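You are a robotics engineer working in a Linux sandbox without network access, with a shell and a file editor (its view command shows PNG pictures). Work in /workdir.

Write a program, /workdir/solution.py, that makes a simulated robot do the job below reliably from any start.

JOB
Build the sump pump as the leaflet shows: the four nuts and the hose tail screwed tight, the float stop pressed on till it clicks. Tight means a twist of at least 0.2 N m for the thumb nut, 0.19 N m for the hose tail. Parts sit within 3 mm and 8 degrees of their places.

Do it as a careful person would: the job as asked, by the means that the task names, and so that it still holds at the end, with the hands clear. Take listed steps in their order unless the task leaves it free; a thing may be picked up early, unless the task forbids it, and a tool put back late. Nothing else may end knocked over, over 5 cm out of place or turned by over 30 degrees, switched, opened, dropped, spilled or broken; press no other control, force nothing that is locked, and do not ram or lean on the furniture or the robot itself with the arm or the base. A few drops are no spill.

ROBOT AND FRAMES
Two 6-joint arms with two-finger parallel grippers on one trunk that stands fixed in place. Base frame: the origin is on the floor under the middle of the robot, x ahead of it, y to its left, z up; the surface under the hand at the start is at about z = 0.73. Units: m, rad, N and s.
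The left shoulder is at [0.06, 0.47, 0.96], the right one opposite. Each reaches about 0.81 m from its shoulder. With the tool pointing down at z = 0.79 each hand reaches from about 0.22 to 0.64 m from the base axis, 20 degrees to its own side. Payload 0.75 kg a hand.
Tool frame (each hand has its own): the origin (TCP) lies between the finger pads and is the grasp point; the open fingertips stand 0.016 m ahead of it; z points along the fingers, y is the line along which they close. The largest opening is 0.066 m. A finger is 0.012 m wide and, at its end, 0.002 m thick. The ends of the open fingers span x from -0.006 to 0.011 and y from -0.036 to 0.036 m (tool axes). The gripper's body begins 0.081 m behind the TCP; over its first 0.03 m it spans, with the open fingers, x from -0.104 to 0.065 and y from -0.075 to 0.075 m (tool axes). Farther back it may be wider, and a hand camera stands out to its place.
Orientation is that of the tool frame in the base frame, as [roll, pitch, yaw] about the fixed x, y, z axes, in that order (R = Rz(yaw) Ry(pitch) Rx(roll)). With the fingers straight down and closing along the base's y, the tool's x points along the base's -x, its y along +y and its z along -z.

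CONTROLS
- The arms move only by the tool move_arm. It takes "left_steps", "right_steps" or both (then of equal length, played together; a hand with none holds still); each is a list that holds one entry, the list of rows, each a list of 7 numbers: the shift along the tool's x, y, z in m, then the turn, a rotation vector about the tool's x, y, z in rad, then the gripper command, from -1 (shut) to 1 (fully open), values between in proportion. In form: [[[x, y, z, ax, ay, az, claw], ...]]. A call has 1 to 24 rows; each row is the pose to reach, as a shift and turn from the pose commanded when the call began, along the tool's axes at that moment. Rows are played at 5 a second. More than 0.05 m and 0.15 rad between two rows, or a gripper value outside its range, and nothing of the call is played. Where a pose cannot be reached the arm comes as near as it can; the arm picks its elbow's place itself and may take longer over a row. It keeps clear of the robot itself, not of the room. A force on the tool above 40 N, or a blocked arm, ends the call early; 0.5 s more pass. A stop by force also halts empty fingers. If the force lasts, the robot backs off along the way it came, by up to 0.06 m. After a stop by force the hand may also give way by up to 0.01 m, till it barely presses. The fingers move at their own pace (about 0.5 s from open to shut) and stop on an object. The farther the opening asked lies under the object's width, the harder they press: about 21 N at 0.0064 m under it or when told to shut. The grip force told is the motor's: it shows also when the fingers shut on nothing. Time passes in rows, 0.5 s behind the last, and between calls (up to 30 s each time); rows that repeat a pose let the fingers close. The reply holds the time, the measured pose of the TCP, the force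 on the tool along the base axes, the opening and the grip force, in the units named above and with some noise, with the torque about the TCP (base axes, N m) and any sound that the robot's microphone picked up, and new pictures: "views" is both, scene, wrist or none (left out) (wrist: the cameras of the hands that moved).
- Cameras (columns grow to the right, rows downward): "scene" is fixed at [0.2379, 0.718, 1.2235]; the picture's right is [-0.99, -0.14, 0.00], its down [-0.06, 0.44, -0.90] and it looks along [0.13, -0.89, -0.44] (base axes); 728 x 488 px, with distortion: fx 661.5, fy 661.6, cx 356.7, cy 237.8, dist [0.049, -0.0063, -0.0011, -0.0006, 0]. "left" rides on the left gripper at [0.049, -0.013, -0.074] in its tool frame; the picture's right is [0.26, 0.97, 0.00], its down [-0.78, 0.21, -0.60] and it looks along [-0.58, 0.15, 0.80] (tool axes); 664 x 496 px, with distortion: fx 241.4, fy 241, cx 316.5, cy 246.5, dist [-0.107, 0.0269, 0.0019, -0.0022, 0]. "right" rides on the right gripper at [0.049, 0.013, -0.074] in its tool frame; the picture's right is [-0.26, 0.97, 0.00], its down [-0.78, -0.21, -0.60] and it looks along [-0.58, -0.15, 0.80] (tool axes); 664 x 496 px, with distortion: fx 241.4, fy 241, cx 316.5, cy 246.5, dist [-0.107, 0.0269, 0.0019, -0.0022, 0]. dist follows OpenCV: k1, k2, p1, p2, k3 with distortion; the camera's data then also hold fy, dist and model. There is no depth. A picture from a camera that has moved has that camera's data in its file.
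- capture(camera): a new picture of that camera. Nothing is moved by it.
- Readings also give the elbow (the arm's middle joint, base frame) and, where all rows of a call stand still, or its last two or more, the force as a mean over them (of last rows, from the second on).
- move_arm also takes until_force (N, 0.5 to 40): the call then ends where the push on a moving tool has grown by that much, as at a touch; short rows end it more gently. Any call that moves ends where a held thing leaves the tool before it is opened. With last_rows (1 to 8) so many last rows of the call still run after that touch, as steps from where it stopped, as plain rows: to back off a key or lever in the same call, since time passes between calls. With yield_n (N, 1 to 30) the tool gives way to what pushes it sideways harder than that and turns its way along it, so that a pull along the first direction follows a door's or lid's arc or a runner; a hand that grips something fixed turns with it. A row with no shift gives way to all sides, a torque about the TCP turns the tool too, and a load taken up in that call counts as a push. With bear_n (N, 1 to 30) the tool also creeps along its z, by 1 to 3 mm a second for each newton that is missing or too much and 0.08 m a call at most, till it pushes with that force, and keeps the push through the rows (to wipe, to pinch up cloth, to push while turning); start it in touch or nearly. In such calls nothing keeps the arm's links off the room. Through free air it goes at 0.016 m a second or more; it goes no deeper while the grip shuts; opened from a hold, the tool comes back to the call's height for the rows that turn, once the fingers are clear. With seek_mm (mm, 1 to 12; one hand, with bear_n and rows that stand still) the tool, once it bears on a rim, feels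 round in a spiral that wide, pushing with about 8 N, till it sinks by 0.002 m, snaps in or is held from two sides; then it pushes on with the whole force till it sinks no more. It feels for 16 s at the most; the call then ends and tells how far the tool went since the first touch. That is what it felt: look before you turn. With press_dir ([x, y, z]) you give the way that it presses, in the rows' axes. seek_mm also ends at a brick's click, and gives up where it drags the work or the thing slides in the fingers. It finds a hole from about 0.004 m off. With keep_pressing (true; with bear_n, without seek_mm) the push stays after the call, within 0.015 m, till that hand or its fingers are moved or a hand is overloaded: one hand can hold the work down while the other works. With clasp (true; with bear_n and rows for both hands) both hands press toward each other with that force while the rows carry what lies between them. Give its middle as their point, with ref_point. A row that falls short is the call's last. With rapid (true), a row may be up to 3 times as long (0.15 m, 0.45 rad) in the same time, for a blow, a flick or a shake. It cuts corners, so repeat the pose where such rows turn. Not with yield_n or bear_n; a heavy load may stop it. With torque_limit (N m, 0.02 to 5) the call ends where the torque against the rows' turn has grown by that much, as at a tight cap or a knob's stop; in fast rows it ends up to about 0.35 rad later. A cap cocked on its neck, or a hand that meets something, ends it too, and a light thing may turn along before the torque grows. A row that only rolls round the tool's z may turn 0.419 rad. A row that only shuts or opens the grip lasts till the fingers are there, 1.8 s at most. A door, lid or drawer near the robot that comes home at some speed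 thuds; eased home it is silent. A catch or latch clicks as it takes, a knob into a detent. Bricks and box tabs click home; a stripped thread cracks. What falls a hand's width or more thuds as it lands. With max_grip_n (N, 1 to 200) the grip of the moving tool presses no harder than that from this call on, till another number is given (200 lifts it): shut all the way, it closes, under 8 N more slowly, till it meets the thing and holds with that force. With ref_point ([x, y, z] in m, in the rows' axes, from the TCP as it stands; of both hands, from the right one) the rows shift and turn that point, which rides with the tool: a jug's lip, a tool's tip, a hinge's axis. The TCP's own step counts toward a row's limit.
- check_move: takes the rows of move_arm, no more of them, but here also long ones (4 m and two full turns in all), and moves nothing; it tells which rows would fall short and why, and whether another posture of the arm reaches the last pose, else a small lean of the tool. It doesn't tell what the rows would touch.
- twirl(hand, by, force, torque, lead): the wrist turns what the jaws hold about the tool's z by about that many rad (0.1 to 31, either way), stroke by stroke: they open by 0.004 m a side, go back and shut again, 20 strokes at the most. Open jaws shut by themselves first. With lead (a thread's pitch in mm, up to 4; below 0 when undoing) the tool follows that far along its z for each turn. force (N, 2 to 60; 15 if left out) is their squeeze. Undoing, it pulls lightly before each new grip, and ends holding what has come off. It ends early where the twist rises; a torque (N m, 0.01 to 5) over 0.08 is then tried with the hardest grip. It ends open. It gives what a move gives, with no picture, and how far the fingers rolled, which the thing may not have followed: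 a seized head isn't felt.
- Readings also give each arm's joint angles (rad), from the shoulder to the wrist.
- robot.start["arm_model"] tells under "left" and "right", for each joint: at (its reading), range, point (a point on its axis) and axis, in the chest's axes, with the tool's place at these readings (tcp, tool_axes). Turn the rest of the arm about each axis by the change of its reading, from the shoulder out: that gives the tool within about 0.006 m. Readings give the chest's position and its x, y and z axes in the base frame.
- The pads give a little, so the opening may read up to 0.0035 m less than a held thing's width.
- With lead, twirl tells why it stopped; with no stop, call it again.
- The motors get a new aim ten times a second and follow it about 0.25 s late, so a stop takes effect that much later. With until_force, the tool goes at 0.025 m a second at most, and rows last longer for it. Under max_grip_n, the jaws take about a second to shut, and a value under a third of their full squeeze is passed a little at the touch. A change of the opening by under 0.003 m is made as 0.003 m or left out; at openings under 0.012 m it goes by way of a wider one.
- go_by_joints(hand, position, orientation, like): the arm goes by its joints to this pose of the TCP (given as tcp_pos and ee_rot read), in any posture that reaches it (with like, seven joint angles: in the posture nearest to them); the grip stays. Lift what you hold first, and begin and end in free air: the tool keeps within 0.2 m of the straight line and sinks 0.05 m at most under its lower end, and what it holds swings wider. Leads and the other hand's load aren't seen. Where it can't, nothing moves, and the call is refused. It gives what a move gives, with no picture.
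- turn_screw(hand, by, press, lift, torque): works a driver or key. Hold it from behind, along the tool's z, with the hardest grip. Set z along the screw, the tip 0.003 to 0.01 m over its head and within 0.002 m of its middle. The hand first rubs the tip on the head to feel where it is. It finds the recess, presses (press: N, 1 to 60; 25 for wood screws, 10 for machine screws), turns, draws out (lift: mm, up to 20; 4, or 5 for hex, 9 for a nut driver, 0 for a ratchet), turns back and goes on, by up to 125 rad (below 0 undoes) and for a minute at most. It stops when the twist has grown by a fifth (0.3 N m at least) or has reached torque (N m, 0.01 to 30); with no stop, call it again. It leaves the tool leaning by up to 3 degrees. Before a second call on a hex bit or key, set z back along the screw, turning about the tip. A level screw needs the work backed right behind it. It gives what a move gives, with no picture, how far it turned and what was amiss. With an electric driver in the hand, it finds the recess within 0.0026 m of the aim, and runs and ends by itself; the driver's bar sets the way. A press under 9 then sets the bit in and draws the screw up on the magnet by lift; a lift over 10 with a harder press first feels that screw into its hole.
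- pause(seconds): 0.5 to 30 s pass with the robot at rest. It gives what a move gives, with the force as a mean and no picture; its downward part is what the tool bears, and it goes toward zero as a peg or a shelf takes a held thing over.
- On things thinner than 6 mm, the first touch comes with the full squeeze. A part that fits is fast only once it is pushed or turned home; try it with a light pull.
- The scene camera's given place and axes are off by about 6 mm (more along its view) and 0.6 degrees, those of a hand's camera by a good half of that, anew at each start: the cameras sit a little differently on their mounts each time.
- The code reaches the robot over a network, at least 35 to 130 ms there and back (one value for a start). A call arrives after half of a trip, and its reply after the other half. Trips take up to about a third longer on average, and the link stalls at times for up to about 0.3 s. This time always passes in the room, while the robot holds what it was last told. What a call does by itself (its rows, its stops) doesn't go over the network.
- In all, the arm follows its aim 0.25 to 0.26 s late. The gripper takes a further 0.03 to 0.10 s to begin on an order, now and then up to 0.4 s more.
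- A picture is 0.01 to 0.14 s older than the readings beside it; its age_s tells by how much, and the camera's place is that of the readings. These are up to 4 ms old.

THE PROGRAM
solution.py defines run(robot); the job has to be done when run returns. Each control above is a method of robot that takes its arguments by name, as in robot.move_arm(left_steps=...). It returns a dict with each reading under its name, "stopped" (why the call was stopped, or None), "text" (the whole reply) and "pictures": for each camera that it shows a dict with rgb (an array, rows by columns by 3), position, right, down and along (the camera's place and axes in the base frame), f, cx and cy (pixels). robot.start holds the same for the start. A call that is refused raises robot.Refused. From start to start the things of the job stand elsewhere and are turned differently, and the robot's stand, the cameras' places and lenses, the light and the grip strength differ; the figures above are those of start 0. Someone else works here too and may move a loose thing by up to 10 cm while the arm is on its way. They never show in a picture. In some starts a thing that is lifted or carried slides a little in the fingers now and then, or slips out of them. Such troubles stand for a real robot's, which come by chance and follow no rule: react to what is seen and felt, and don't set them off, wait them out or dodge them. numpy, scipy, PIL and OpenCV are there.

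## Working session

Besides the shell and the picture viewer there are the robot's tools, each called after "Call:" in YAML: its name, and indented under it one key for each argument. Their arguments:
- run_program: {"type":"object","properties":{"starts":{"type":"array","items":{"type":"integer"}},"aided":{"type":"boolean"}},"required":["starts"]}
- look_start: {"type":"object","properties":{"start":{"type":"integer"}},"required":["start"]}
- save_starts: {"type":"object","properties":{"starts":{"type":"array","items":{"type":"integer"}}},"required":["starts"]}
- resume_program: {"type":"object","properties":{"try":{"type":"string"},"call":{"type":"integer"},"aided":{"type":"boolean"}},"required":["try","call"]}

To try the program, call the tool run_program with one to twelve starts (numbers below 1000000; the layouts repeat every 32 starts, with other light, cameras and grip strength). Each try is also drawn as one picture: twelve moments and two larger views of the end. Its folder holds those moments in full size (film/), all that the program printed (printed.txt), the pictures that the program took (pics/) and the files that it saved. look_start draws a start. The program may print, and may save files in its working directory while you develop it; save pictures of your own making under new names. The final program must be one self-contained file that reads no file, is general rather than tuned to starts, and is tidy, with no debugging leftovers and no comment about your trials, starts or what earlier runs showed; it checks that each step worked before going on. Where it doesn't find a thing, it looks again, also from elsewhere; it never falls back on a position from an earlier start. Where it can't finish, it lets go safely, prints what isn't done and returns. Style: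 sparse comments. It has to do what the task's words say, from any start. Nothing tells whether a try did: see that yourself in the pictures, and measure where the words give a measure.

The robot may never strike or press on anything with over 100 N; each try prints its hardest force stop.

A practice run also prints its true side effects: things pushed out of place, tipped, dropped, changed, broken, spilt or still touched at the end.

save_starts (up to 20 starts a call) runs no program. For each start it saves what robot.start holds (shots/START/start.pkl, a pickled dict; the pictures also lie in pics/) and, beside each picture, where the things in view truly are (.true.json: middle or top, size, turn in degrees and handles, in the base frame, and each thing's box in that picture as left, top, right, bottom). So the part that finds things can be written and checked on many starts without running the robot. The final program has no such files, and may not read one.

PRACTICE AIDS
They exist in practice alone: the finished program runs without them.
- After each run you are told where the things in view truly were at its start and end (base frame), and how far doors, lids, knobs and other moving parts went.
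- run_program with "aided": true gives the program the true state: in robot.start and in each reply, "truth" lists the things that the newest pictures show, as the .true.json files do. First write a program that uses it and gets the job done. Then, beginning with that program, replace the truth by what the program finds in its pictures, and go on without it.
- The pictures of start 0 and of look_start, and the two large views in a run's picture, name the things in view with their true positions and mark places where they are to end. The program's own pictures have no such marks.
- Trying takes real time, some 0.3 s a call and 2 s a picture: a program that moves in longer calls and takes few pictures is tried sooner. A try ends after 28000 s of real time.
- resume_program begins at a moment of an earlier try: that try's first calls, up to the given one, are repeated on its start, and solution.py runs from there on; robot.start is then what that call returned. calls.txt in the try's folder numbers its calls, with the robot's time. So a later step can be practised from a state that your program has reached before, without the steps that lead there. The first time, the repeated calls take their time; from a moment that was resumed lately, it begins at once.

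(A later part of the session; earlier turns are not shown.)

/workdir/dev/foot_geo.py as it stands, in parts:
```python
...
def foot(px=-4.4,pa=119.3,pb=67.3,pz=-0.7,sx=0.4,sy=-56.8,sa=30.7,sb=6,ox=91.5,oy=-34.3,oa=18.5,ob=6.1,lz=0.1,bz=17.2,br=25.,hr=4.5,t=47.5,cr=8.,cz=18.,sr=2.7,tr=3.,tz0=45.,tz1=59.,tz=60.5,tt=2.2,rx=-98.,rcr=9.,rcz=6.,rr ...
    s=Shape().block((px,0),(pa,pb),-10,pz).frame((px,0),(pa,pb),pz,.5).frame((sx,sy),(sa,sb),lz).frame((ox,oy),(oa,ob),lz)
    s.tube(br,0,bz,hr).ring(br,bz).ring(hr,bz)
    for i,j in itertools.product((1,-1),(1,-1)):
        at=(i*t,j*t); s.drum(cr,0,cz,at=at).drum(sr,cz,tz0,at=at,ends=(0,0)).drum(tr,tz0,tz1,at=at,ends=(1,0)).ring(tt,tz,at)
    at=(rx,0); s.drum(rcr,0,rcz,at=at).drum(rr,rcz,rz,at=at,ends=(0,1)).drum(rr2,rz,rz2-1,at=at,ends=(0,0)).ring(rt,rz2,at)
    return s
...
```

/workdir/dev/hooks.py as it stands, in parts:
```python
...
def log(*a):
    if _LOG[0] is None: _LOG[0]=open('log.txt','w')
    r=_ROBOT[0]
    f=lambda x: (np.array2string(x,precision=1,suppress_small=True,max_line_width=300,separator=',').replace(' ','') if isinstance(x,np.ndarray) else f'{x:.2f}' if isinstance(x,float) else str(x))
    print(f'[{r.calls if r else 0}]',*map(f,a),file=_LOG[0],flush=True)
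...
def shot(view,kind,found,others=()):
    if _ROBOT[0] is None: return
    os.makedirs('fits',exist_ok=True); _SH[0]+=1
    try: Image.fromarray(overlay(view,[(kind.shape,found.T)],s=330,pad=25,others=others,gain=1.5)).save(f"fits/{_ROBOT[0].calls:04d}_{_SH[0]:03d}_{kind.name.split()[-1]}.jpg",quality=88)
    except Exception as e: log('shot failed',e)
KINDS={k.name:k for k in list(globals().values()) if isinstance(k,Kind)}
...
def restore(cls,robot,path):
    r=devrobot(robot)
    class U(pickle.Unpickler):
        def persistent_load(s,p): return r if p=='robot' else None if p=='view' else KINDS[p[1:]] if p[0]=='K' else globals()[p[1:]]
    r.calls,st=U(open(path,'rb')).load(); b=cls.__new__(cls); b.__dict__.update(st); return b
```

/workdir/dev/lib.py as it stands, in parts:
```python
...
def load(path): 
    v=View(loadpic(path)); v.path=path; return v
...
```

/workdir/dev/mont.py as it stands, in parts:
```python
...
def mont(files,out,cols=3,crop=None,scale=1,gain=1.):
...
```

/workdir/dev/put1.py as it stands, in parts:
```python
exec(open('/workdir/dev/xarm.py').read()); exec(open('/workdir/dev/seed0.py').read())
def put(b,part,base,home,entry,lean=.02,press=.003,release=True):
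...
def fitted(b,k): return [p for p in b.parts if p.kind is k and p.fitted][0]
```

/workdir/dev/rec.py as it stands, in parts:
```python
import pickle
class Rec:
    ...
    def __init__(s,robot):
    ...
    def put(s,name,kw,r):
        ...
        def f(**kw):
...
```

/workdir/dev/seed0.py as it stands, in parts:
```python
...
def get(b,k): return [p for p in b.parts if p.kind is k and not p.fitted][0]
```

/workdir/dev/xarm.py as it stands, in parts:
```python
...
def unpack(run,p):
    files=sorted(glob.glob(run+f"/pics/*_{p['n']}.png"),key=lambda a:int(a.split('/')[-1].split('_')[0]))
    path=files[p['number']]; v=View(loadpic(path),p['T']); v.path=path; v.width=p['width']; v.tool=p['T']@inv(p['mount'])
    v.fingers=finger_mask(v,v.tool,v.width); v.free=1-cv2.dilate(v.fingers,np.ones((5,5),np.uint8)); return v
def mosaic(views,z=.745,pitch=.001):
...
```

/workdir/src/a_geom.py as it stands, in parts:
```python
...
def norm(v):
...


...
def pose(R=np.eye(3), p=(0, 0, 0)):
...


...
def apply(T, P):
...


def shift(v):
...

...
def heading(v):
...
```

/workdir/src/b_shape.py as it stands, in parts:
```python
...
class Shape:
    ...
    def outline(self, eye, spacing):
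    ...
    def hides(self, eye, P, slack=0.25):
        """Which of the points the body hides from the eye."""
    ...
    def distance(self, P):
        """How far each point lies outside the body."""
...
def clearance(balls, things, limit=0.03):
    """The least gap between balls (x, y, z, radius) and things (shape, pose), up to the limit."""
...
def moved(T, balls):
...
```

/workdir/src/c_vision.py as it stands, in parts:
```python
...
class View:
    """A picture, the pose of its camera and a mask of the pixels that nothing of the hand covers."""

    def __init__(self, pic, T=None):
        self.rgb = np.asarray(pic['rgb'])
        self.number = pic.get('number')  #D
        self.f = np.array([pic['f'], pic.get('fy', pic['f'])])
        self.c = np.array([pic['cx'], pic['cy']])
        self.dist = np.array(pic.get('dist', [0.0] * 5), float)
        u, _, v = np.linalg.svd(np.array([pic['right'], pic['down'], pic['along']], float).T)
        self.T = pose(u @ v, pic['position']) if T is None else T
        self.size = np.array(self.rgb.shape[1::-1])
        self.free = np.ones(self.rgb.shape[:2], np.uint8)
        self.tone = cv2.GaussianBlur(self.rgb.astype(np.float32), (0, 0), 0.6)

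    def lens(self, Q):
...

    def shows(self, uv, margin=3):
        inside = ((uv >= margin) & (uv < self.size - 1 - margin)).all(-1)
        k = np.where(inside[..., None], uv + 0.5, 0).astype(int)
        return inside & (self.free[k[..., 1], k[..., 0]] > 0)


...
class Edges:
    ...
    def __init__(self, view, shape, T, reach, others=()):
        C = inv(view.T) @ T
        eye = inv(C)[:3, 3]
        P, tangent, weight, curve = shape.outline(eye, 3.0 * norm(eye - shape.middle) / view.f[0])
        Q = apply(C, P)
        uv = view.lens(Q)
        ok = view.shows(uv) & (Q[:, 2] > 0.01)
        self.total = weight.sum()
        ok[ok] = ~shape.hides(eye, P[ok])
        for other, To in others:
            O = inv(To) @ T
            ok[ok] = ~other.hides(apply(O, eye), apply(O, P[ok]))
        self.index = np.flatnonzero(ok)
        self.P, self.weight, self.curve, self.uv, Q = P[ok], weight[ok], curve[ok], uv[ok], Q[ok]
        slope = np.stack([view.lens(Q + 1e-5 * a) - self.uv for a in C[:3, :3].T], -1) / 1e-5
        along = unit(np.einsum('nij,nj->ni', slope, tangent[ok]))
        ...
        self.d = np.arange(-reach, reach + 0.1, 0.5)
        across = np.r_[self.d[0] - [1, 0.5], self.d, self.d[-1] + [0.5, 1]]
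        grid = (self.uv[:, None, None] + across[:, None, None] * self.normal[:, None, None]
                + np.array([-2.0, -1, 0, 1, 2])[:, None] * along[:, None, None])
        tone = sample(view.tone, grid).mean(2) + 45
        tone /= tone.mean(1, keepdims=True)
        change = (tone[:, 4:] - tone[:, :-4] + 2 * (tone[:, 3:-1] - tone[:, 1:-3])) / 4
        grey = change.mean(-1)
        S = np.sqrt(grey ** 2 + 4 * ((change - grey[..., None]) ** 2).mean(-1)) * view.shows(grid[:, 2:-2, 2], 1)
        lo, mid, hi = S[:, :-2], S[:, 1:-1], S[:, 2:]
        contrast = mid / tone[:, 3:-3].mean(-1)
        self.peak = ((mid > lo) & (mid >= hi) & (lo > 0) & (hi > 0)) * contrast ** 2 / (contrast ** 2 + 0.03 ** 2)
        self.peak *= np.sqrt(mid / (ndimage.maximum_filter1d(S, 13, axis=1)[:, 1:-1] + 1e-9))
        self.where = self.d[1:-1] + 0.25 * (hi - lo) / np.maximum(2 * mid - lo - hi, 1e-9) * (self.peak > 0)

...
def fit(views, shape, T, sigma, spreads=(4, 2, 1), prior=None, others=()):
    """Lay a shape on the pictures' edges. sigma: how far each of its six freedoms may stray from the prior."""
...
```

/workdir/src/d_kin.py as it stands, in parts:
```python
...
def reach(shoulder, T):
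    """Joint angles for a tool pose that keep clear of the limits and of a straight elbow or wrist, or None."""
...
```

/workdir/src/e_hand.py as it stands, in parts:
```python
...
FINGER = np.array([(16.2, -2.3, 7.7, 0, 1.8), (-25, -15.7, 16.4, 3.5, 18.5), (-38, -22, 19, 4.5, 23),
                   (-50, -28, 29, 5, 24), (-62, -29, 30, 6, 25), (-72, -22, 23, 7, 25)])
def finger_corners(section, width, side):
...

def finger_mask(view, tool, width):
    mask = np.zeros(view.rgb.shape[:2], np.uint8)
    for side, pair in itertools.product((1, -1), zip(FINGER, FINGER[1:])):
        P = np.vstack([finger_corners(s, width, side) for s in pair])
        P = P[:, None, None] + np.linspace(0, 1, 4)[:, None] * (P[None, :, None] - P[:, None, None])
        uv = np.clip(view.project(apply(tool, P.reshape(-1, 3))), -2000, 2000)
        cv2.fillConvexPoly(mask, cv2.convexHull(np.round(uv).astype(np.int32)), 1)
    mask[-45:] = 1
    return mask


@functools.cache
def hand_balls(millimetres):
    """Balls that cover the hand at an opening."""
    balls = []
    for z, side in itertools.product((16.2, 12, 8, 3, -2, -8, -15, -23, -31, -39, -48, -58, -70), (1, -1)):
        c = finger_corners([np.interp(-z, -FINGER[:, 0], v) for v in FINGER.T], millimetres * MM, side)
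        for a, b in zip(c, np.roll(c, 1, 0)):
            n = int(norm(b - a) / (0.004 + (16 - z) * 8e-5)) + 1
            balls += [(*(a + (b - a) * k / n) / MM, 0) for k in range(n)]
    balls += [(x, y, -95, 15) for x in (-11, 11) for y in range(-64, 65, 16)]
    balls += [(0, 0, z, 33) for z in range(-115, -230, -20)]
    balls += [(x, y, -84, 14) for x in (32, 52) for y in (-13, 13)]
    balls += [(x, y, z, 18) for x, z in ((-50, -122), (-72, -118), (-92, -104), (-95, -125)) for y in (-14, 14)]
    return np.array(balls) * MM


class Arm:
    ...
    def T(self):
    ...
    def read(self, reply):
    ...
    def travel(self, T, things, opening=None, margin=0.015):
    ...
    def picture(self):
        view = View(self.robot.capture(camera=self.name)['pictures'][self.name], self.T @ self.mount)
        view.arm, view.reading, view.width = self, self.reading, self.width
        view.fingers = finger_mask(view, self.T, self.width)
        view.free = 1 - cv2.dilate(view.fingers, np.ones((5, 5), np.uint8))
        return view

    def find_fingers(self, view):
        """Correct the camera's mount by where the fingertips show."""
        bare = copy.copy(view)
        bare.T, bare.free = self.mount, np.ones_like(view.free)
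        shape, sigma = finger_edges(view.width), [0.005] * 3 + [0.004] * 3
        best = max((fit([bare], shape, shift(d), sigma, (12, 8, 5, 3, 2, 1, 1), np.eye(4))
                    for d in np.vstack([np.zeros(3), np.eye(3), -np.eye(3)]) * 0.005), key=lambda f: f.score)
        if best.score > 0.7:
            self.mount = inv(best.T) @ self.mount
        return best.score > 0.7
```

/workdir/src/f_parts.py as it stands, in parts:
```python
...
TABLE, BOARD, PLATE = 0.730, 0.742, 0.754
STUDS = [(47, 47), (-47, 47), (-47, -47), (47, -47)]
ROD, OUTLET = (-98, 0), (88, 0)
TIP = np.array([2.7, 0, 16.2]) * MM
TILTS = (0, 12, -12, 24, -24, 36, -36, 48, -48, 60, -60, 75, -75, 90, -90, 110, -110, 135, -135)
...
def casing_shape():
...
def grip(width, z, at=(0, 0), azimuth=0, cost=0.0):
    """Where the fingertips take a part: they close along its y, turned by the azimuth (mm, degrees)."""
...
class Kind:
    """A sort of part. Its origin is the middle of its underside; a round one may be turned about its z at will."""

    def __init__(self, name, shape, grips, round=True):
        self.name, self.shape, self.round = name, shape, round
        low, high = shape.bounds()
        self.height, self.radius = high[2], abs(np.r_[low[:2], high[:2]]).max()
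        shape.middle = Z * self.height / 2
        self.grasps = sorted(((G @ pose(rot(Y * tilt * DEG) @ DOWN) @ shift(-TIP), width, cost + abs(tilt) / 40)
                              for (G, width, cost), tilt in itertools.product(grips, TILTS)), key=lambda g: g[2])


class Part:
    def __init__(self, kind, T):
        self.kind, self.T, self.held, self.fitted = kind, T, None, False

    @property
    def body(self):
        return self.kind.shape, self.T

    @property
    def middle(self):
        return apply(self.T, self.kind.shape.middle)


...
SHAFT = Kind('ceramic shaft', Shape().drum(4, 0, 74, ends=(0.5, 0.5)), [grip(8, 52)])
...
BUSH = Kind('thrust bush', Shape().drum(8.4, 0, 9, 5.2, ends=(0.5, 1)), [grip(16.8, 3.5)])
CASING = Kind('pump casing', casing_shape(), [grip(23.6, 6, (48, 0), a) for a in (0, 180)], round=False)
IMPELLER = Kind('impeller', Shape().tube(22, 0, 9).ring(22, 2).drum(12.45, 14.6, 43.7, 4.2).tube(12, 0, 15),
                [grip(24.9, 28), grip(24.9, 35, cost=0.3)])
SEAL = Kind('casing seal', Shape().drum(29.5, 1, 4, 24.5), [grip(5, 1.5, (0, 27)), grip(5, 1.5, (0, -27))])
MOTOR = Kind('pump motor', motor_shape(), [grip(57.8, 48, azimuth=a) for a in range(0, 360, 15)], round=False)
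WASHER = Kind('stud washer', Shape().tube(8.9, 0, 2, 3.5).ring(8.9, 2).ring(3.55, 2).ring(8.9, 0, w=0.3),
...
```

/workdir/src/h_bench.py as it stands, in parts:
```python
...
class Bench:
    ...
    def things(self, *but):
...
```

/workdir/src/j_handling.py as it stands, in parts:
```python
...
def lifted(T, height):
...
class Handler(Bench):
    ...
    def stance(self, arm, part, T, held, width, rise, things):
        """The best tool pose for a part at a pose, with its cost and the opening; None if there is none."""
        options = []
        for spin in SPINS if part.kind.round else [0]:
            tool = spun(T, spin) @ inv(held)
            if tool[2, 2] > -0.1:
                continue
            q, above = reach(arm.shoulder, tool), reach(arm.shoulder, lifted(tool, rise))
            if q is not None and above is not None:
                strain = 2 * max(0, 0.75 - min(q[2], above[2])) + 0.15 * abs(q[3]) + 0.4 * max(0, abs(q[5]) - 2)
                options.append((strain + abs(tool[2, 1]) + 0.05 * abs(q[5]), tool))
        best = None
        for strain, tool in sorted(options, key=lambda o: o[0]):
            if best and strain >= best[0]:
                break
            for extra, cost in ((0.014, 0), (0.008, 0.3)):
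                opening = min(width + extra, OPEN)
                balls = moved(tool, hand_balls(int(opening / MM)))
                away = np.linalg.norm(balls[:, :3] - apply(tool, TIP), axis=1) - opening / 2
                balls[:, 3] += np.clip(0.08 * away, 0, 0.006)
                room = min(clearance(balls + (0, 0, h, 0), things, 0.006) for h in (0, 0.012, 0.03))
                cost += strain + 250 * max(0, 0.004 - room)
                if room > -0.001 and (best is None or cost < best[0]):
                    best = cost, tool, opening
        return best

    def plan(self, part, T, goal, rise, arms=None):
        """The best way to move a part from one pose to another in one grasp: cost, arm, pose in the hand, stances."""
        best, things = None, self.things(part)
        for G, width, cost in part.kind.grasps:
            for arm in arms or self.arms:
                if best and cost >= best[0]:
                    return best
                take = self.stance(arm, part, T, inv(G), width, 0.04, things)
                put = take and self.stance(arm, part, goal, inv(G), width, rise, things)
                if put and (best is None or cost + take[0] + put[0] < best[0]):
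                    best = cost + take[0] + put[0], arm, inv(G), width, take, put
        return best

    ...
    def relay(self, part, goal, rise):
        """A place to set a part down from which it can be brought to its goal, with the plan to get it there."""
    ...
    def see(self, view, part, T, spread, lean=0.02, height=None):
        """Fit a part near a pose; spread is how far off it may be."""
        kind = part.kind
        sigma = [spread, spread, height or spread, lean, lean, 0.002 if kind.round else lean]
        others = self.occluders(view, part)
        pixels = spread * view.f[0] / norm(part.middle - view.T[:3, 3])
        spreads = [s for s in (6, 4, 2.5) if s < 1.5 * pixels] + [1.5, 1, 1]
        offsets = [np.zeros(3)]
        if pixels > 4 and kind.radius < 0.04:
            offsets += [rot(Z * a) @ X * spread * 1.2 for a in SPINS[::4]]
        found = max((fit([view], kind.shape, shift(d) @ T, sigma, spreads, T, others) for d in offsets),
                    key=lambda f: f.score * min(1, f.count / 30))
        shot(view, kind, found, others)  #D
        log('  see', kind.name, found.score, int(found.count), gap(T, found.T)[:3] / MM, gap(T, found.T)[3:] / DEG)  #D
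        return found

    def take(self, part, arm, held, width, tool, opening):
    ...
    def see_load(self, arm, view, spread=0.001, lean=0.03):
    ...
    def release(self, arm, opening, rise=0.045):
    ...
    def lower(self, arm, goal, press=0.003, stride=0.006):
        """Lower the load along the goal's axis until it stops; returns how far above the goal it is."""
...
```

View /tmp/m.png

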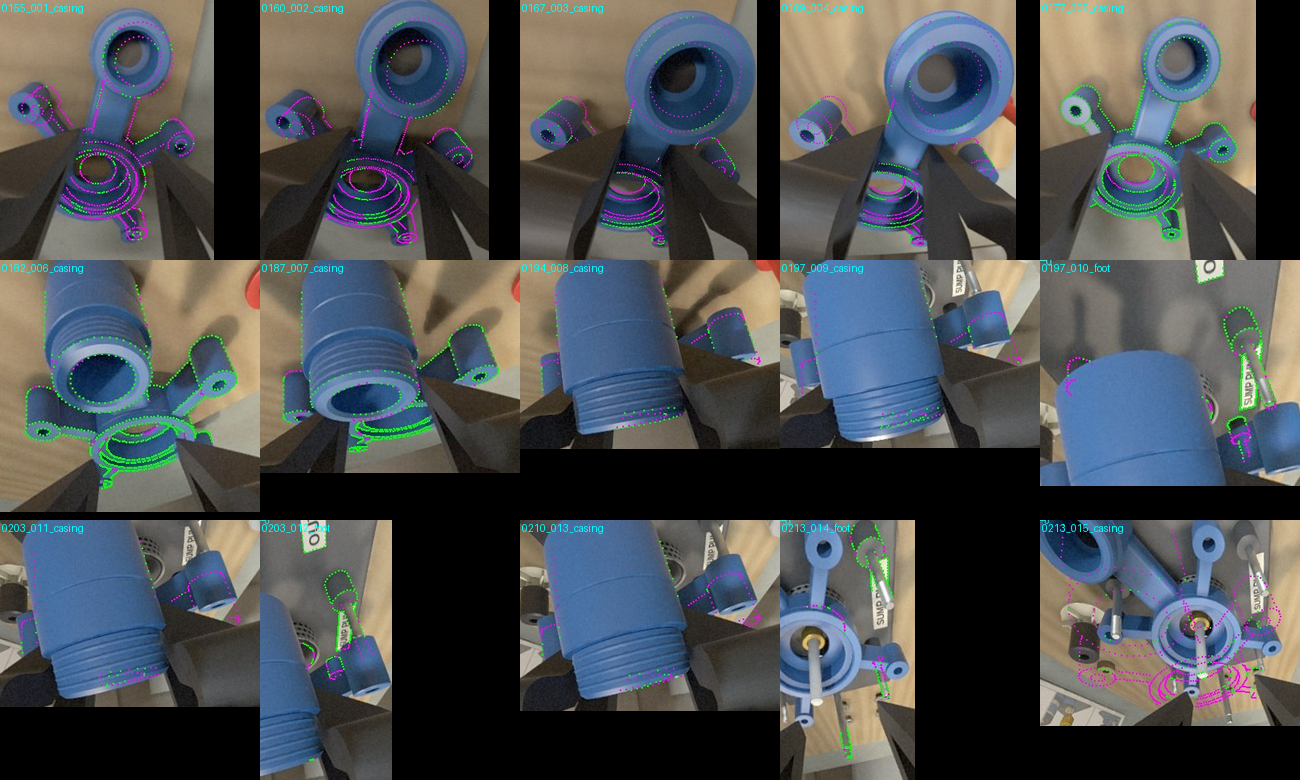

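```bash
cd /workdir; python3 - <<'E'
import re
s=open('/workdir/src/c_vision.py').read()
s=s.replace("        self.free = np.ones(self.rgb.shape[:2], np.uint8)\n","        self.free = np.full(self.rgb.shape[:2], 9.0, np.float32)\n")
s=s.replace("and a mask of the pixels that nothing of the hand covers.","and, for each pixel, how far it sees before it meets the hand.")
s=s.replace('''    def shows(self, uv, margin=3):''','''    def shows(self, uv, margin=3, depth=1.0):''')
s=s.replace("(self.free[k[..., 1], k[..., 0]] > 0)","(self.free[k[..., 1], k[..., 0]] > depth)")
s=s.replace("        ok = view.shows(uv) & (Q[:, 2] > 0.01)\n","        ok = view.shows(uv, 3, Q[:, 2]) & (Q[:, 2] > 0.01)\n")
s=s.replace('''        S = np.sqrt(grey ** 2 + 4 * ((change - grey[..., None]) ** 2).mean(-1)) * view.shows(grid[:, 2:-2, 2], 1)
''','''        S = np.sqrt(grey ** 2 + 4 * ((change - grey[..., None]) ** 2).mean(-1))
        S *= view.shows(grid[:, 2:-2, 2], 1, Q[:, 2:])
''')
open('/workdir/src/c_vision.py','w').write(s)
s=open('/workdir/src/e_hand.py').read()
a=s.index('def finger_mask'); b=s.index('@functools.cache')
s=s[:a]+'''def finger_section(z):
    return [np.interp(-z, -FINGER[:, 0], v) for v in FINGER.T]


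def finger_depth(view, tool, width):
    """For each pixel the depth at which it meets a finger, rather too near than too far."""
    depth, slices = np.full(view.rgb.shape[:2], 9.0, np.float32), []
    levels = np.r_[np.linspace(16.2, -25, 10), -31, -38, -44, -50, -56, -62, -72]
    for side, pair in itertools.product((1, -1), zip(levels, levels[1:])):
        P = np.vstack([finger_corners(finger_section(z), width, side) for z in pair])
        P = P[:, None, None] + np.linspace(0, 1, 4)[:, None] * (P[None, :, None] - P[:, None, None])
        Q = apply(inv(view.T) @ tool, P.reshape(-1, 3))
        slices.append((Q[:, 2].min(), cv2.convexHull(np.round(np.clip(view.lens(Q), -2000, 2000)).astype(np.int32))))
    for near, hull in sorted(slices, key=lambda s: -s[0]):
        cv2.fillConvexPoly(depth, hull, near)
    depth[-45:] = 0
    return cv2.erode(depth, np.ones((5, 5), np.uint8))


'''+s[b:]
s=s.replace("finger_corners([np.interp(-z, -FINGER[:, 0], v) for v in FINGER.T], millimetres * MM, side)","finger_corners(finger_section(z), millimetres * MM, side)")
s=s.replace('''        view.fingers = finger_mask(view, self.T, self.width)
        view.free = 1 - cv2.dilate(view.fingers, np.ones((5, 5), np.uint8))
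''','''        view.free = finger_depth(view, self.T, self.width)
''')
s=s.replace("self.mount, np.ones_like(view.free)","self.mount, np.full_like(view.free, 9)")
open('/workdir/src/e_hand.py','w').write(s)
s=open('/workdir/dev/xarm.py').read()
s=s.replace("v.fingers=finger_mask(v,v.tool,v.width); v.free=1-cv2.dilate(v.fingers,np.ones((5,5),np.uint8)); return v","v.free=finger_depth(v,v.tool,v.width); return v")
open('/workdir/dev/xarm.py','w').write(s)
s=open('/workdir/src/j_handling.py').read()
a=s.index("        pixels = spread *"); b=s.index("        shot(view, kind")
s=s[:a]+'''        pixels = spread * view.f[0] / norm(apply(T, kind.shape.middle) - view.T[:3, 3])
        spreads = [s for s in (6, 4, 2.5) if s < 1.5 * pixels] + [1.5, 1, 1]
        found = None
        for ring in range(3):
            offsets = [rot(Z * a) @ X * spread * ring for a in np.linspace(0, 2 * np.pi, 6 * ring + 2)[2:]] or [0 * X]
            fits = [fit([view], kind.shape, shift(d) @ T, sigma, spreads, T, others) for d in offsets]
            found = max(fits + [found] * bool(found), key=lambda f: f.score * min(1, f.count / 30))
            if found.score > 0.62 and (ring or pixels < 4 or found.count > 200):
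                break
'''+s[b:]
open('/workdir/src/j_handling.py','w').write(s)
E
cat > solution.py <<'E'
exec(open('/workdir/dev/put1.py').read())
def run(robot):
    b=restore(Handler,robot,'/workdir/runs/018_start0/ck_bush.pkl'); b.board=pose(rot(Z*.017),(.452,-.165,BOARD))
    ca=get(b,CASING); arm=b.arms[1]; T0=pose(rot(Z*150*DEG),(.43,.18,BOARD))
    for k,(g,tilt) in enumerate(((grip(23.6,6,(46,0),180),0),(grip(23.6,6,(46,0),0),0),(grip(11.2,11,(0,30.4),0),0),(grip(11.2,11,(0,30.4),180),0),(grip(11.2,11,(-30.4,0),90),0),(grip(8,10,(33,33),45),0),(grip(11.2,17,(30.4,0),90),0))):
        G=g[0]@pose(rot(Y*tilt*DEG)@DOWN)@shift(-TIP); held=inv(G); st=b.stance(arm,ca,ca.T,held,g[1],.04,b.things(ca)); log('---- grasp',k,st and st[0])
        if not st: continue
        b.take(ca,arm,held,g[1],*st[1:]); h0=ca.held.copy(); log('INHAND',gap(held,h0)[:3]/MM,gap(held,h0)[3:]/DEG)
        if reach(arm.shoulder,T0@inv(ca.held)) is None: T=lifted(ca.T,-.03)
        else: T=T0
        arm.travel(lifted(T,.1)@inv(ca.held),b.things());arm.travel(lifted(T,.02)@inv(ca.held),b.things()); b.see_load(arm,arm.picture(),.002,.06); log('DRIFT',gap(h0,ca.held)[:3]/MM,gap(h0,ca.held)[3:]/DEG)
        b.lower(arm,T,press=.008); b.release(arm,st[2]); ca.T=b.see(arm.picture(),ca,ca.T,.003).T
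E
```

```text
(no output)
```

Call:
resume_program:
  try: "018_start0"
  call: 151

```text
start 0: the program ran to its end; ended at 373 s after 147 calls; force stops 0; side effects: none; picture: runs/020_start0/film.png
truly, at the start (base frame, m): pump foot middle [0.427, -0.157, 0.794], turned -89.0 degrees; inlet screen middle [0.55, -0.043, 0.75], turned -95.0 degrees; ceramic shaft middle [0.571, -0.1, 0.779], turned -89.0 degrees; thrust bush middle [0.319, -0.136, 0.746], turned 70.0 degrees; pump casing middle [0.581, 0.185, 0.764], turned 168.0 degrees; impeller middle [0.536, -0.171, 0.764], turned 13.0 degrees; casing seal middle [0.569, -0.31, 0.754], turned -89.0 degrees; pump motor middle [0.543, -0.533, 0.781], turned 164.0 degrees; stud washer middle [0.425, 0.01, 0.751], turned -89.0 degrees; stud washer middle [0.425, 0.062, 0.751], turned -89.0 degrees; stud washer middle [0.37, 0.01, 0.751], turned -89.0 degrees; stud washer middle [0.37, 0.062, 0.751], turned -89.0 degrees; check valve middle [0.316, 0.163, 0.759], turned 38.0 degrees; switch float middle [0.415, -0.515, 0.76], turned -21.0 degrees; thumb nut middle [0.336, -0.453, 0.749], turned -96.0 degrees; thumb nut middle [0.392, -0.398, 0.749], turned 144.0 degrees
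truly, at the end (base frame, m): pump foot middle [0.427, -0.157, 0.794], turned -89.0 degrees; inlet screen middle [0.426, -0.161, 0.762], turned -91.0 degrees; ceramic shaft middle [0.429, -0.162, 0.795], turned -77.0 degrees; thrust bush middle [0.428, -0.162, 0.776], turned 60.0 degrees; pump casing middle [0.409, 0.196, 0.764], turned 151.0 degrees; impeller middle [0.536, -0.171, 0.764], turned 13.0 degrees; casing seal middle [0.569, -0.31, 0.754], turned -89.0 degrees; pump motor middle [0.543, -0.533, 0.781], turned 164.0 degrees; stud washer middle [0.37, 0.01, 0.751], turned -89.0 degrees; stud washer middle [0.37, 0.062, 0.751], turned -89.0 degrees; check valve middle [0.316, 0.163, 0.759], turned 38.0 degrees; switch float middle [0.415, -0.515, 0.76], turned -21.0 degrees; thumb nut middle [0.336, -0.453, 0.749], turned -96.0 degrees; thumb nut middle [0.392, -0.398, 0.749], turned 144.0 degrees; thumb nut middle [0.504, -0.325, 0.749], turned 25.0 degrees; thumb nut middle [0.592, -0.255, 0.749], turned 89.0 degrees
```

```bash
cd /workdir; grep -v lower runs/020_start0/log.txt | sed 's/see pump casing//'; python3 - <<'E'
import glob,re,sys
sys.path.insert(0,'dev')
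from mont import mont
L=open('runs/020_start0/log.txt').read(); calls=re.findall(r'\[(\d+)\] DRIFT',L)
mont([glob.glob(f'runs/020_start0/fits/{int(c):04d}_*')[0] for c in calls],'/tmp/m.png',3,scale=.7)
E
```

```text
[151] ---- grasp 0 0.02
[155]    0.74 563 [-0.8,7.5,0.8] [0.3,0.,-1.3]
[160]    0.71 783 [-0.,-0.5,-0.5] [-0.1,0.1,0.]
[164] at [-1.,-0.,0.3]
[165] grip 23.50 23.60 20.90
[167]    0.62 550 [0.7,-0.1,0.3] [0.1,-0.2,0.1]
[167] INHAND [0.5,-0.3,0.5] [-0.,-0.1,0.3]
[170]    0.68 548 [0.,-0.,0.1] [0.1,-0.,0.]
[170] DRIFT [0.,-0.,0.1] [0.1,-0.,0.]
[178]    0.78 608 [0.3,0.6,0.3] [0.3,-0.1,-0.3]
[178] ---- grasp 1 None
[178] ---- grasp 2 0.53
[182]    0.76 898 [0.5,-1.,0.1] [-0.6,0.3,0.1]
[187]    0.72 824 [0.1,0.2,-0.2] [0.,0.1,-0.1]
[191] at [0.2,-0.,0.]
[192] grip 11.20 11.20 21.10
[194]    0.68 933 [-0.4,0.2,0.4] [0.3,-0.,-0.1]
[194] INHAND [0.5,0.5,-0.1] [0.2,-0.2,-0.3]
[197]    0.68 933 [-0.,0.,-0.] [0.,0.,-0.1]
[197] DRIFT [-0.,0.,-0.] [0.,0.,-0.1]
[204]    0.74 914 [-0.,-0.1,-0.3] [-0.5,0.3,-0.2]
[204] ---- grasp 3 0.02
[208]    0.77 569 [-1.2,0.,-0.1] [0.2,-0.1,0.]
[213]    0.73 740 [0.3,-0.1,0.2] [-0.,0.,-0.]
[216] at [-0.3,-0.5,0.3]
[217] grip 11.20 11.20 21.10
[219]    0.66 588 [0.2,0.4,0.1] [0.2,0.1,-0.1]
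[219] INHAND [-0.1,0.3,0.3] [0.2,0.2,-0.1]
[222]    0.66 588 [0.,0.,-0.] [0.,0.,0.]
[222] DRIFT [0.,0.,-0.] [0.,0.,0.]
[229]    0.78 799 [0.3,0.5,0.1] [-0.2,-0.2,0.2]
[229] ---- grasp 4 0.07
[232]    0.77 1070 [0.8,0.5,0.3] [0.2,0.2,0.]
[235]    0.73 882 [-0.2,-0.1,-0.2] [-0.2,0.1,0.]
[239] at [0.4,1.1,-0.1]
[240] grip 11.20 11.20 21.30
[242]    0.67 991 [-1.2,-0.,0.] [0.1,0.1,-0.1]
[242] INHAND [-0.3,0.3,0.3] [0.2,-0.1,-0.3]
[245]    0.66 990 [-0.,-0.,-0.1] [-0.,0.1,-0.]
[245] DRIFT [-0.,-0.,-0.1] [-0.,0.1,-0.]
[252]    0.77 1077 [0.3,0.1,-0.5] [0.1,0.4,-0.2]
[252] ---- grasp 5 0.16
[255]    0.82 1002 [-0.3,-0.,0.3] [-0.3,0.2,-0.]
[260]    0.81 1311 [0.2,-0.1,-0.1] [0.1,-0.,0.1]
[262] at [-0.2,0.2,0.2]
[263] grip 7.30 8.00 21.00
[265]    0.75 1114 [-0.7,-0.1,0.5] [-0.,0.1,0.]
[265] INHAND [-0.2,-0.,0.4] [0.,-0.1,-0.]
[268]    0.75 1114 [-0.,0.,-0.] [0.,0.,-0.]
[268] DRIFT [-0.,0.,-0.] [0.,0.,-0.]
[275]    0.82 1004 [0.,-0.3,-0.2] [-0.4,0.2,0.1]
[275] ---- grasp 6 0.08
[278]    0.74 635 [0.,0.3,-0.] [0.2,-0.2,-0.]
[281]    0.74 861 [-0.2,0.1,0.1] [-0.,-0.,-0.]
[285] at [0.,-0.5,-0.4]
[286] grip 11.20 11.20 21.00
[288]    0.69 740 [-1.3,0.2,0.1] [-0.,0.1,-0.]
[288] INHAND [0.1,-0.1,-0.6] [-0.3,-0.2,-0.3]
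[291]    0.69 740 [0.,-0.,-0.] [-0.,-0.1,-0.]
[291] DRIFT [0.,-0.,-0.] [-0.,-0.1,-0.]
[298]    0.75 644 [0.4,0.1,-0.2] [-0.2,0.1,0.1]
```

View /tmp/m.png

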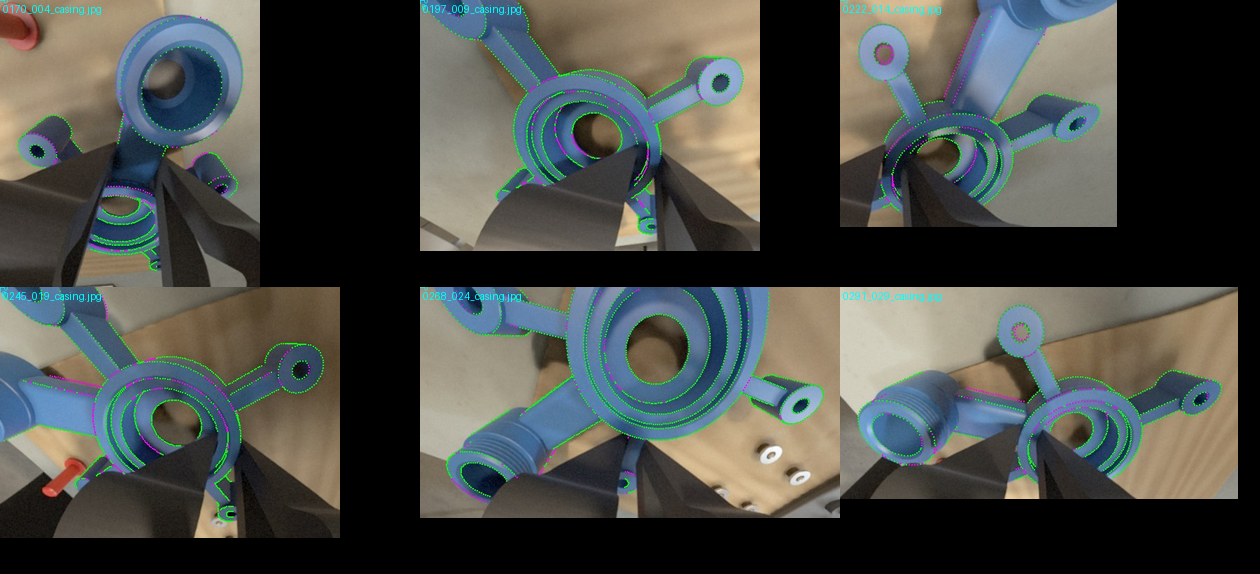

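```bash
cd /workdir; python3 - <<'E'
s=open('/workdir/src/f_parts.py').read()
a=s.index("        self.grasps = sorted("); b=s.index("class Part:")
s=s[:a]+'''        self.grips = grips

    @functools.cached_property
    def grasps(self):
        """Poses of the part in the hand, with the width between the fingers and a cost, the cheapest first."""
        grasps = []
        for (G, width, cost), tilt in itertools.product(self.grips, TILTS):
            tool = G @ pose(rot(Y * tilt * DEG) @ DOWN) @ shift(-TIP)
            balls = hand_balls(round(width / MM) + 2)
            camera = apply(tool, [(0.049, 0, -0.074)])
            if clearance(moved(tool, balls), [(self.shape, np.eye(4))]) > 0 and self.shape.distance(camera) > 0.035:
                grasps.append((inv(tool), width, cost + abs(tilt) / 40))
        return sorted(grasps, key=lambda g: g[2])


'''+s[b:]
s=s.replace("CASING = Kind('pump casing', casing_shape(), [grip(23.6, 6, (48, 0), a) for a in (0, 180)], round=False)",
'''CASING = Kind('pump casing', casing_shape(),
              [grip(8, 10, np.multiply(at, 0.7), heading(at) / DEG) for at in STUDS]
              + [grip(11.2, 11, at, a + flip, 0.2) for at, a in (((0, 30.4), 0), ((0, -30.4), 0), ((-30.4, 0), 90))
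                 for flip in (0, 180)], round=False)''')
open('/workdir/src/f_parts.py','w').write(s)
s=open('/workdir/src/j_handling.py').read()
s=s.replace("for G, width, cost in part.kind.grasps:","for held, width, cost in part.kind.grasps:").replace("inv(G)","held")
s=s.replace("room = min(clearance(balls + (0, 0, h, 0), things, 0.006) for h in (0, 0.012, 0.03))","room = min(clearance(balls + (0, 0, h, 0), things + [(part.kind.shape, T)], 0.006)\n                           for h in (0, 0.012, 0.03))")
s=s.replace("[:150]:","[:150:3]:")
open('/workdir/src/j_handling.py','w').write(s)
E
cat > /tmp/a.py <<'E'
exec(open('/workdir/dev/xarm.py').read())
for k in KINDS.values(): print(k.name,len(k.grasps),sorted({round(np.arctan2(-h[0,2],-h[2,2])/DEG) for h,_,_ in k.grasps}))
E
python3 /tmp/a.py
cat > solution.py <<'E'
exec(open('/workdir/dev/put1.py').read())
def run(robot):
    b=restore(Handler,robot,'/workdir/runs/018_start0/ck_bush.pkl'); b.board=pose(rot(Z*.017),(.452,-.165,BOARD))
    ca=get(b,CASING)
    put(b,ca,b.foot,shift(Z*.0172),.0435)
    sh=fitted(b,SHAFT); sh.T=b.foot.T@shift(Z*.004)
    put(b,get(b,IMPELLER),sh,shift(Z*.0222),.052,lean=.05)
    put(b,get(b,SEAL),ca,shift(Z*.0191),.042)
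    m=get(b,MOTOR)
    put(b,m,b.foot,shift(Z*.041),.037)
E
```

```text
pump foot 0 []
ceramic shaft 19 [-135, -110, -90, -75, -60, -48, -36, -24, -12, 0, 12, 24, 36, 48, 60, 75, 90, 110, 135]
inlet screen 19 [-135, -110, -90, -75, -60, -48, -36, -24, -12, 0, 12, 24, 36, 48, 60, 75, 90, 110, 135]
thrust bush 19 [-135, -110, -90, -75, -60, -48, -36, -24, -12, 0, 12, 24, 36, 48, 60, 75, 90, 110, 135]
pump casing 24 [-12, 0, 12]
impeller 34 [-110, -90, -75, -60, -48, -36, -24, -12, 0, 12, 24, 36, 48, 60, 75, 90, 110]
casing seal 18 [-135, -90, -75, -24, -12, 0, 12, 24, 36]
pump motor 360 [-110, -90, -75, -60, -48, -36, -24, -12, 0, 12, 24, 36, 48, 60, 75, 90, 135]
stud washer 19 [-135, -110, -90, -75, -60, -48, -36, -24, -12, 0, 12, 24, 36, 48, 60, 75, 90, 110, 135]
thumb nut 19 [-135, -110, -90, -75, -60, -48, -36, -24, -12, 0, 12, 24, 36, 48, 60, 75, 90, 110, 135]
check valve 19 [-135, -110, -90, -75, -60, -48, -36, -24, -12, 0, 12, 24, 36, 48, 60, 75, 90, 110, 135]
hose tail 34 [-135, -110, -90, -75, -60, -48, -36, -24, -12, 0, 12, 24, 36, 48, 60, 75, 90, 110, 135]
switch float 38 [-135, -110, -90, -75, -60, -48, -36, -24, -12, 0, 12, 24, 36, 48, 60, 75, 90, 110, 135]
float stop 19 [-135, -110, -90, -75, -60, -48, -36, -24, -12, 0, 12, 24, 36, 48, 60, 75, 90, 110, 135]
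```

Call:
resume_program:
  try: "018_start0"
  call: 151

```text
start 0: the program crashed; ended at 192 s after 0 calls; force stops 0; side effects: none; picture: runs/021_start0/film.png
truly, at the start (base frame, m): pump foot middle [0.427, -0.157, 0.794], turned -89.0 degrees; inlet screen middle [0.55, -0.043, 0.75], turned -95.0 degrees; ceramic shaft middle [0.571, -0.1, 0.779], turned -89.0 degrees; thrust bush middle [0.319, -0.136, 0.746], turned 70.0 degrees; pump casing middle [0.581, 0.185, 0.764], turned 168.0 degrees; impeller middle [0.536, -0.171, 0.764], turned 13.0 degrees; casing seal middle [0.569, -0.31, 0.754], turned -89.0 degrees; pump motor middle [0.543, -0.533, 0.781], turned 164.0 degrees; stud washer middle [0.425, 0.01, 0.751], turned -89.0 degrees; stud washer middle [0.425, 0.062, 0.751], turned -89.0 degrees; stud washer middle [0.37, 0.01, 0.751], turned -89.0 degrees; stud washer middle [0.37, 0.062, 0.751], turned -89.0 degrees; check valve middle [0.316, 0.163, 0.759], turned 38.0 degrees; switch float middle [0.415, -0.515, 0.76], turned -21.0 degrees; thumb nut middle [0.336, -0.453, 0.749], turned -96.0 degrees; thumb nut middle [0.392, -0.398, 0.749], turned 144.0 degrees
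truly, at the end (base frame, m): pump foot middle [0.427, -0.157, 0.794], turned -89.0 degrees; inlet screen middle [0.426, -0.161, 0.762], turned -91.0 degrees; ceramic shaft middle [0.429, -0.163, 0.795], turned -77.0 degrees; thrust bush middle [0.428, -0.162, 0.776], turned 60.0 degrees; pump casing middle [0.581, 0.185, 0.764], turned 168.0 degrees; impeller middle [0.536, -0.171, 0.764], turned 13.0 degrees; casing seal middle [0.569, -0.31, 0.754], turned -89.0 degrees; pump motor middle [0.543, -0.533, 0.781], turned 164.0 degrees; stud washer middle [0.425, 0.062, 0.751], turned -89.0 degrees; stud washer middle [0.37, 0.01, 0.751], turned -89.0 degrees; stud washer middle [0.37, 0.062, 0.751], turned -89.0 degrees; check valve middle [0.316, 0.163, 0.759], turned 38.0 degrees; switch float middle [0.415, -0.515, 0.76], turned -21.0 degrees; thumb nut middle [0.336, -0.453, 0.749], turned -96.0 degrees; thumb nut middle [0.392, -0.398, 0.749], turned 144.0 degrees; thumb nut middle [0.504, -0.325, 0.749], turned 25.0 degrees
Traceback (most recent call last):
  File "solution.py", line 5, in run
    put(b,ca,b.foot,shift(Z*.0172),.0435)
    ~~~^^^^^^^^^^^^^^^^^^^^^^^^^^^^^^^^^^
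  File "<string>", line 5, in put
TypeError: cannot unpack non-iterable NoneType object
```

```bash
cd /workdir; export OMP_NUM_THREADS=1; python3 - <<'E'
s=open('/workdir/src/f_parts.py').read()
a=s.index("    @functools.cached_property"); b=s.index("class Part:")
s=s[:a]+'''    def shown(self, held):
        """The share of its edges that the hand's camera sees in front of the fingers; 0 if it is too near."""
        eye = apply(inv(held), (0.049, 0, -0.074))
        P, _, weight, _ = self.shape.outline(eye, 0.006)
        x, y, z = (apply(held, P) - (0.049, 0, -0.074)).T
        seen = (x > -0.46 * z) & (x < 0.15 * z) & (abs(y) < 1.1 * z) & ~self.shape.hides(eye, P)
        return weight @ seen / weight.sum() * (self.shape.distance(eye[None])[0] > 0.035)

    @functools.cached_property
    def grasps(self):
        """Poses of the part in the hand, with the width between the fingers and a cost, the cheapest first."""
        grasps = []
        for (G, width, cost), tilt in itertools.product(self.grips, TILTS if self.round else TILTS[:9]):
            tool = G @ pose(rot(Y * tilt * DEG) @ DOWN) @ shift(-TIP)
            shown = 1 if self.round else self.shown(inv(tool))
            balls = moved(tool, hand_balls(round(width / MM) + 2))
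            if shown > self.show / 2 and clearance(balls, [(self.shape, np.eye(4))]) > 0:
                grasps.append((inv(tool), width, cost + abs(tilt) / 40 + 2 * max(0, 1 - shown / self.show)))
        return sorted(grasps, key=lambda g: g[2])


'''+s[b:]
s=s.replace("def __init__(self, name, shape, grips, round=True):\n        self.name, self.shape, self.round = name, shape, round","def __init__(self, name, shape, grips, round=True, show=0.3):\n        self.name, self.shape, self.round, self.show = name, shape, round, show")
s=s.replace("                 for flip in (0, 180)], round=False)","""                 for flip in (0, 180)]
              + [grip(17.8, 13, at, heading(at) / DEG + a, 0.2) for at in STUDS for a in (0, 25, -25, 50, -50)]
              + [grip(36, 22, OUTLET, a, 0.4) for a in (0, 30, -30, 60, -60)], round=False)""")
s=s.replace("for a in range(0, 360, 15)], round=False)","for a in range(0, 360, 15)], round=False, show=0.1)")
open('/workdir/src/f_parts.py','w').write(s)
E
cat > dev/offline.py <<'E'
exec(open('/workdir/dev/put1.py').read())
def log(*a):
    f=lambda x: (np.array2string(x,precision=1,suppress_small=True,max_line_width=300,separator=',').replace(' ','') if isinstance(x,np.ndarray) else f'{x:.2f}' if isinstance(x,float) else str(x))
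    print(*map(f,a))
def thaw(path,cls=None):
    class U(pickle.Unpickler):
        def persistent_load(s,p): return None if p in('robot','view') else KINDS[p[1:]] if p[0]=='K' else globals()[p[1:]]
    _,st=U(open(path,'rb')).load(); cls=cls or Handler; b=cls.__new__(cls); b.__dict__.update(st); return b
def tilt(h): return round(np.arctan2(-h[0,2],-h[2,2])/DEG)
E
cat > /tmp/a.py <<'E'
exec(open('/workdir/dev/offline.py').read())
t=time.time()
for k in (CASING,MOTOR):
    print(k.name,len(k.grasps),time.time()-t); seen={}
    for h,w,c in k.grasps: seen.setdefault((round(w*1e3),tilt(h)),[]).append(k.shown(h))
    for key in sorted(seen): print(key,np.array(seen[key])[:8])
b=thaw('runs/018_start0/ck_bush.pkl'); b.board=pose(rot(Z*.017),(.452,-.165,BOARD)); t=time.time()
r=b.relay(get(b,CASING),b.foot.T@shift(Z*.0172),.06); print(r[0],r[1][:3,3],time.time()-t)
E
python3 /tmp/a.py
```

```text
pump casing 162 0.24395179748535156
(8, -12) [0.45 0.43 0.43 0.45]
(8, 0) [0.43 0.42 0.42 0.43]
(8, 12) [0.41 0.39 0.39 0.41]
(11, 0) [0.32 0.32 0.32 0.32 0.33 0.33]
(11, 12) [0.28 0.28 0.28 0.28 0.26 0.26]
(18, -48) [0.62 0.66 0.56 0.54 0.55 0.58 0.54 0.58]
(18, -36) [0.51 0.53 0.42 0.45 0.41 0.43 0.45 0.43]
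(18, -24) [0.35 0.47 0.35 0.35 0.37 0.37 0.35 0.35]
(18, -12) [0.43 0.32 0.31 0.31 0.31 0.31 0.32 0.43]
(18, 0) [0.36 0.36 0.28 0.28 0.27 0.27 0.26 0.26]
(18, 12) [0.33 0.33 0.26 0.26 0.25 0.25 0.25 0.25]
(18, 24) [0.28 0.28 0.26 0.26 0.24 0.24 0.23 0.23]
(18, 36) [0.24 0.24 0.22 0.22 0.22 0.22 0.19 0.19]
(36, -48) [0.5  0.63 0.63 0.54 0.54]
(36, -36) [0.39 0.45 0.45 0.53 0.53]
(36, -24) [0.32 0.36 0.36 0.46 0.46]
(36, -12) [0.31 0.31 0.37 0.37 0.26]
(36, 0) [0.31 0.31 0.27 0.27 0.23]
(36, 12) [0.26 0.26 0.25 0.25 0.22]
(36, 24) [0.25 0.25 0.24 0.24 0.24]
(36, 36) [0.27 0.25 0.25 0.22 0.22]
(36, 48) [0.17 0.17]
pump motor 216 0.47733402252197266
(58, -48) [0.12 0.14 0.11 0.11 0.12 0.14 0.12 0.14]
(58, -36) [0.19 0.18 0.17 0.11 0.17 0.19 0.19 0.19]
(58, -24) [0.24 0.24 0.24 0.2  0.24 0.24 0.24 0.24]
(58, -12) [0.27 0.27 0.27 0.3  0.27 0.27 0.27 0.27]
(58, 0) [0.37 0.37 0.4  0.42 0.4  0.37 0.37 0.37]
(58, 12) [0.34 0.35 0.39 0.39 0.39 0.35 0.34 0.35]
(58, 24) [0.32 0.35 0.36 0.36 0.36 0.35 0.32 0.35]
(58, 36) [0.33 0.32 0.33 0.33 0.33 0.32 0.33 0.32]
(58, 48) [0.3  0.31 0.33 0.33 0.33 0.31 0.3  0.31]
1.7631989502863425 [0.39 0.19 0.74] 47.621708393096924
```

```bash
cd /workdir; sed -i 's/, round=False, show=0.1)/, round=False)/; s/, round=True, show=0.3):/, round=True):/; s/self.name, self.shape, self.round, self.show = name, shape, round, show/self.name, self.shape, self.round = name, shape, round/; s|shown > self.show / 2|shown > 0.15|; s|1 - shown / self.show|1 - shown / 0.3|' src/f_parts.py
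```

```text
(no output)
```

Call:
resume_program:
  try: "018_start0"
  call: 151

```text
start 0: the program crashed; ended at 339 s after 93 calls; force stops 0; side effects: none; picture: runs/022_start0/film.png
truly, at the start (base frame, m): pump foot middle [0.427, -0.157, 0.794], turned -89.0 degrees; inlet screen middle [0.55, -0.043, 0.75], turned -95.0 degrees; ceramic shaft middle [0.571, -0.1, 0.779], turned -89.0 degrees; thrust bush middle [0.319, -0.136, 0.746], turned 70.0 degrees; pump casing middle [0.581, 0.185, 0.764], turned 168.0 degrees; impeller middle [0.536, -0.171, 0.764], turned 13.0 degrees; casing seal middle [0.569, -0.31, 0.754], turned -89.0 degrees; pump motor middle [0.543, -0.533, 0.781], turned 164.0 degrees; stud washer middle [0.425, 0.01, 0.751], turned -89.0 degrees; stud washer middle [0.425, 0.062, 0.751], turned -89.0 degrees; stud washer middle [0.37, 0.01, 0.751], turned -89.0 degrees; stud washer middle [0.37, 0.062, 0.751], turned -89.0 degrees; check valve middle [0.316, 0.163, 0.759], turned 38.0 degrees; switch float middle [0.415, -0.515, 0.76], turned -21.0 degrees; thumb nut middle [0.336, -0.453, 0.749], turned -96.0 degrees; thumb nut middle [0.392, -0.398, 0.749], turned 144.0 degrees
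truly, at the end (base frame, m): pump foot middle [0.427, -0.157, 0.794], turned -89.0 degrees; inlet screen middle [0.426, -0.161, 0.762], turned -91.0 degrees; ceramic shaft middle [0.43, -0.162, 0.795], turned -78.0 degrees; thrust bush middle [0.428, -0.162, 0.776], turned 60.0 degrees; pump casing middle [0.428, -0.186, 0.794], turned -89.0 degrees; impeller middle [0.343, -0.133, 0.765], turned -118.0 degrees; pump motor middle [0.543, -0.533, 0.781], turned 164.0 degrees; stud washer middle [0.425, 0.01, 0.751], turned -89.0 degrees; stud washer middle [0.425, 0.062, 0.751], turned -89.0 degrees; stud washer middle [0.37, 0.01, 0.751], turned -89.0 degrees; stud washer middle [0.37, 0.062, 0.751], turned -89.0 degrees; check valve middle [0.316, 0.163, 0.759], turned 38.0 degrees; switch float middle [0.415, -0.515, 0.76], turned -21.0 degrees; thumb nut middle [0.336, -0.453, 0.749], turned -96.0 degrees; thumb nut middle [0.392, -0.398, 0.749], turned 144.0 degrees; thumb nut middle [0.504, -0.325, 0.749], turned 25.0 degrees
Traceback (most recent call last):
  File "solution.py", line 8, in run
    put(b,get(b,SEAL),ca,shift(Z*.0191),.042)
    ~~~^^^^^^^^^^^^^^^^^^^^^^^^^^^^^^^^^^^^^^
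  File "<string>", line 5, in put
TypeError: cannot unpack non-iterable NoneType object
```

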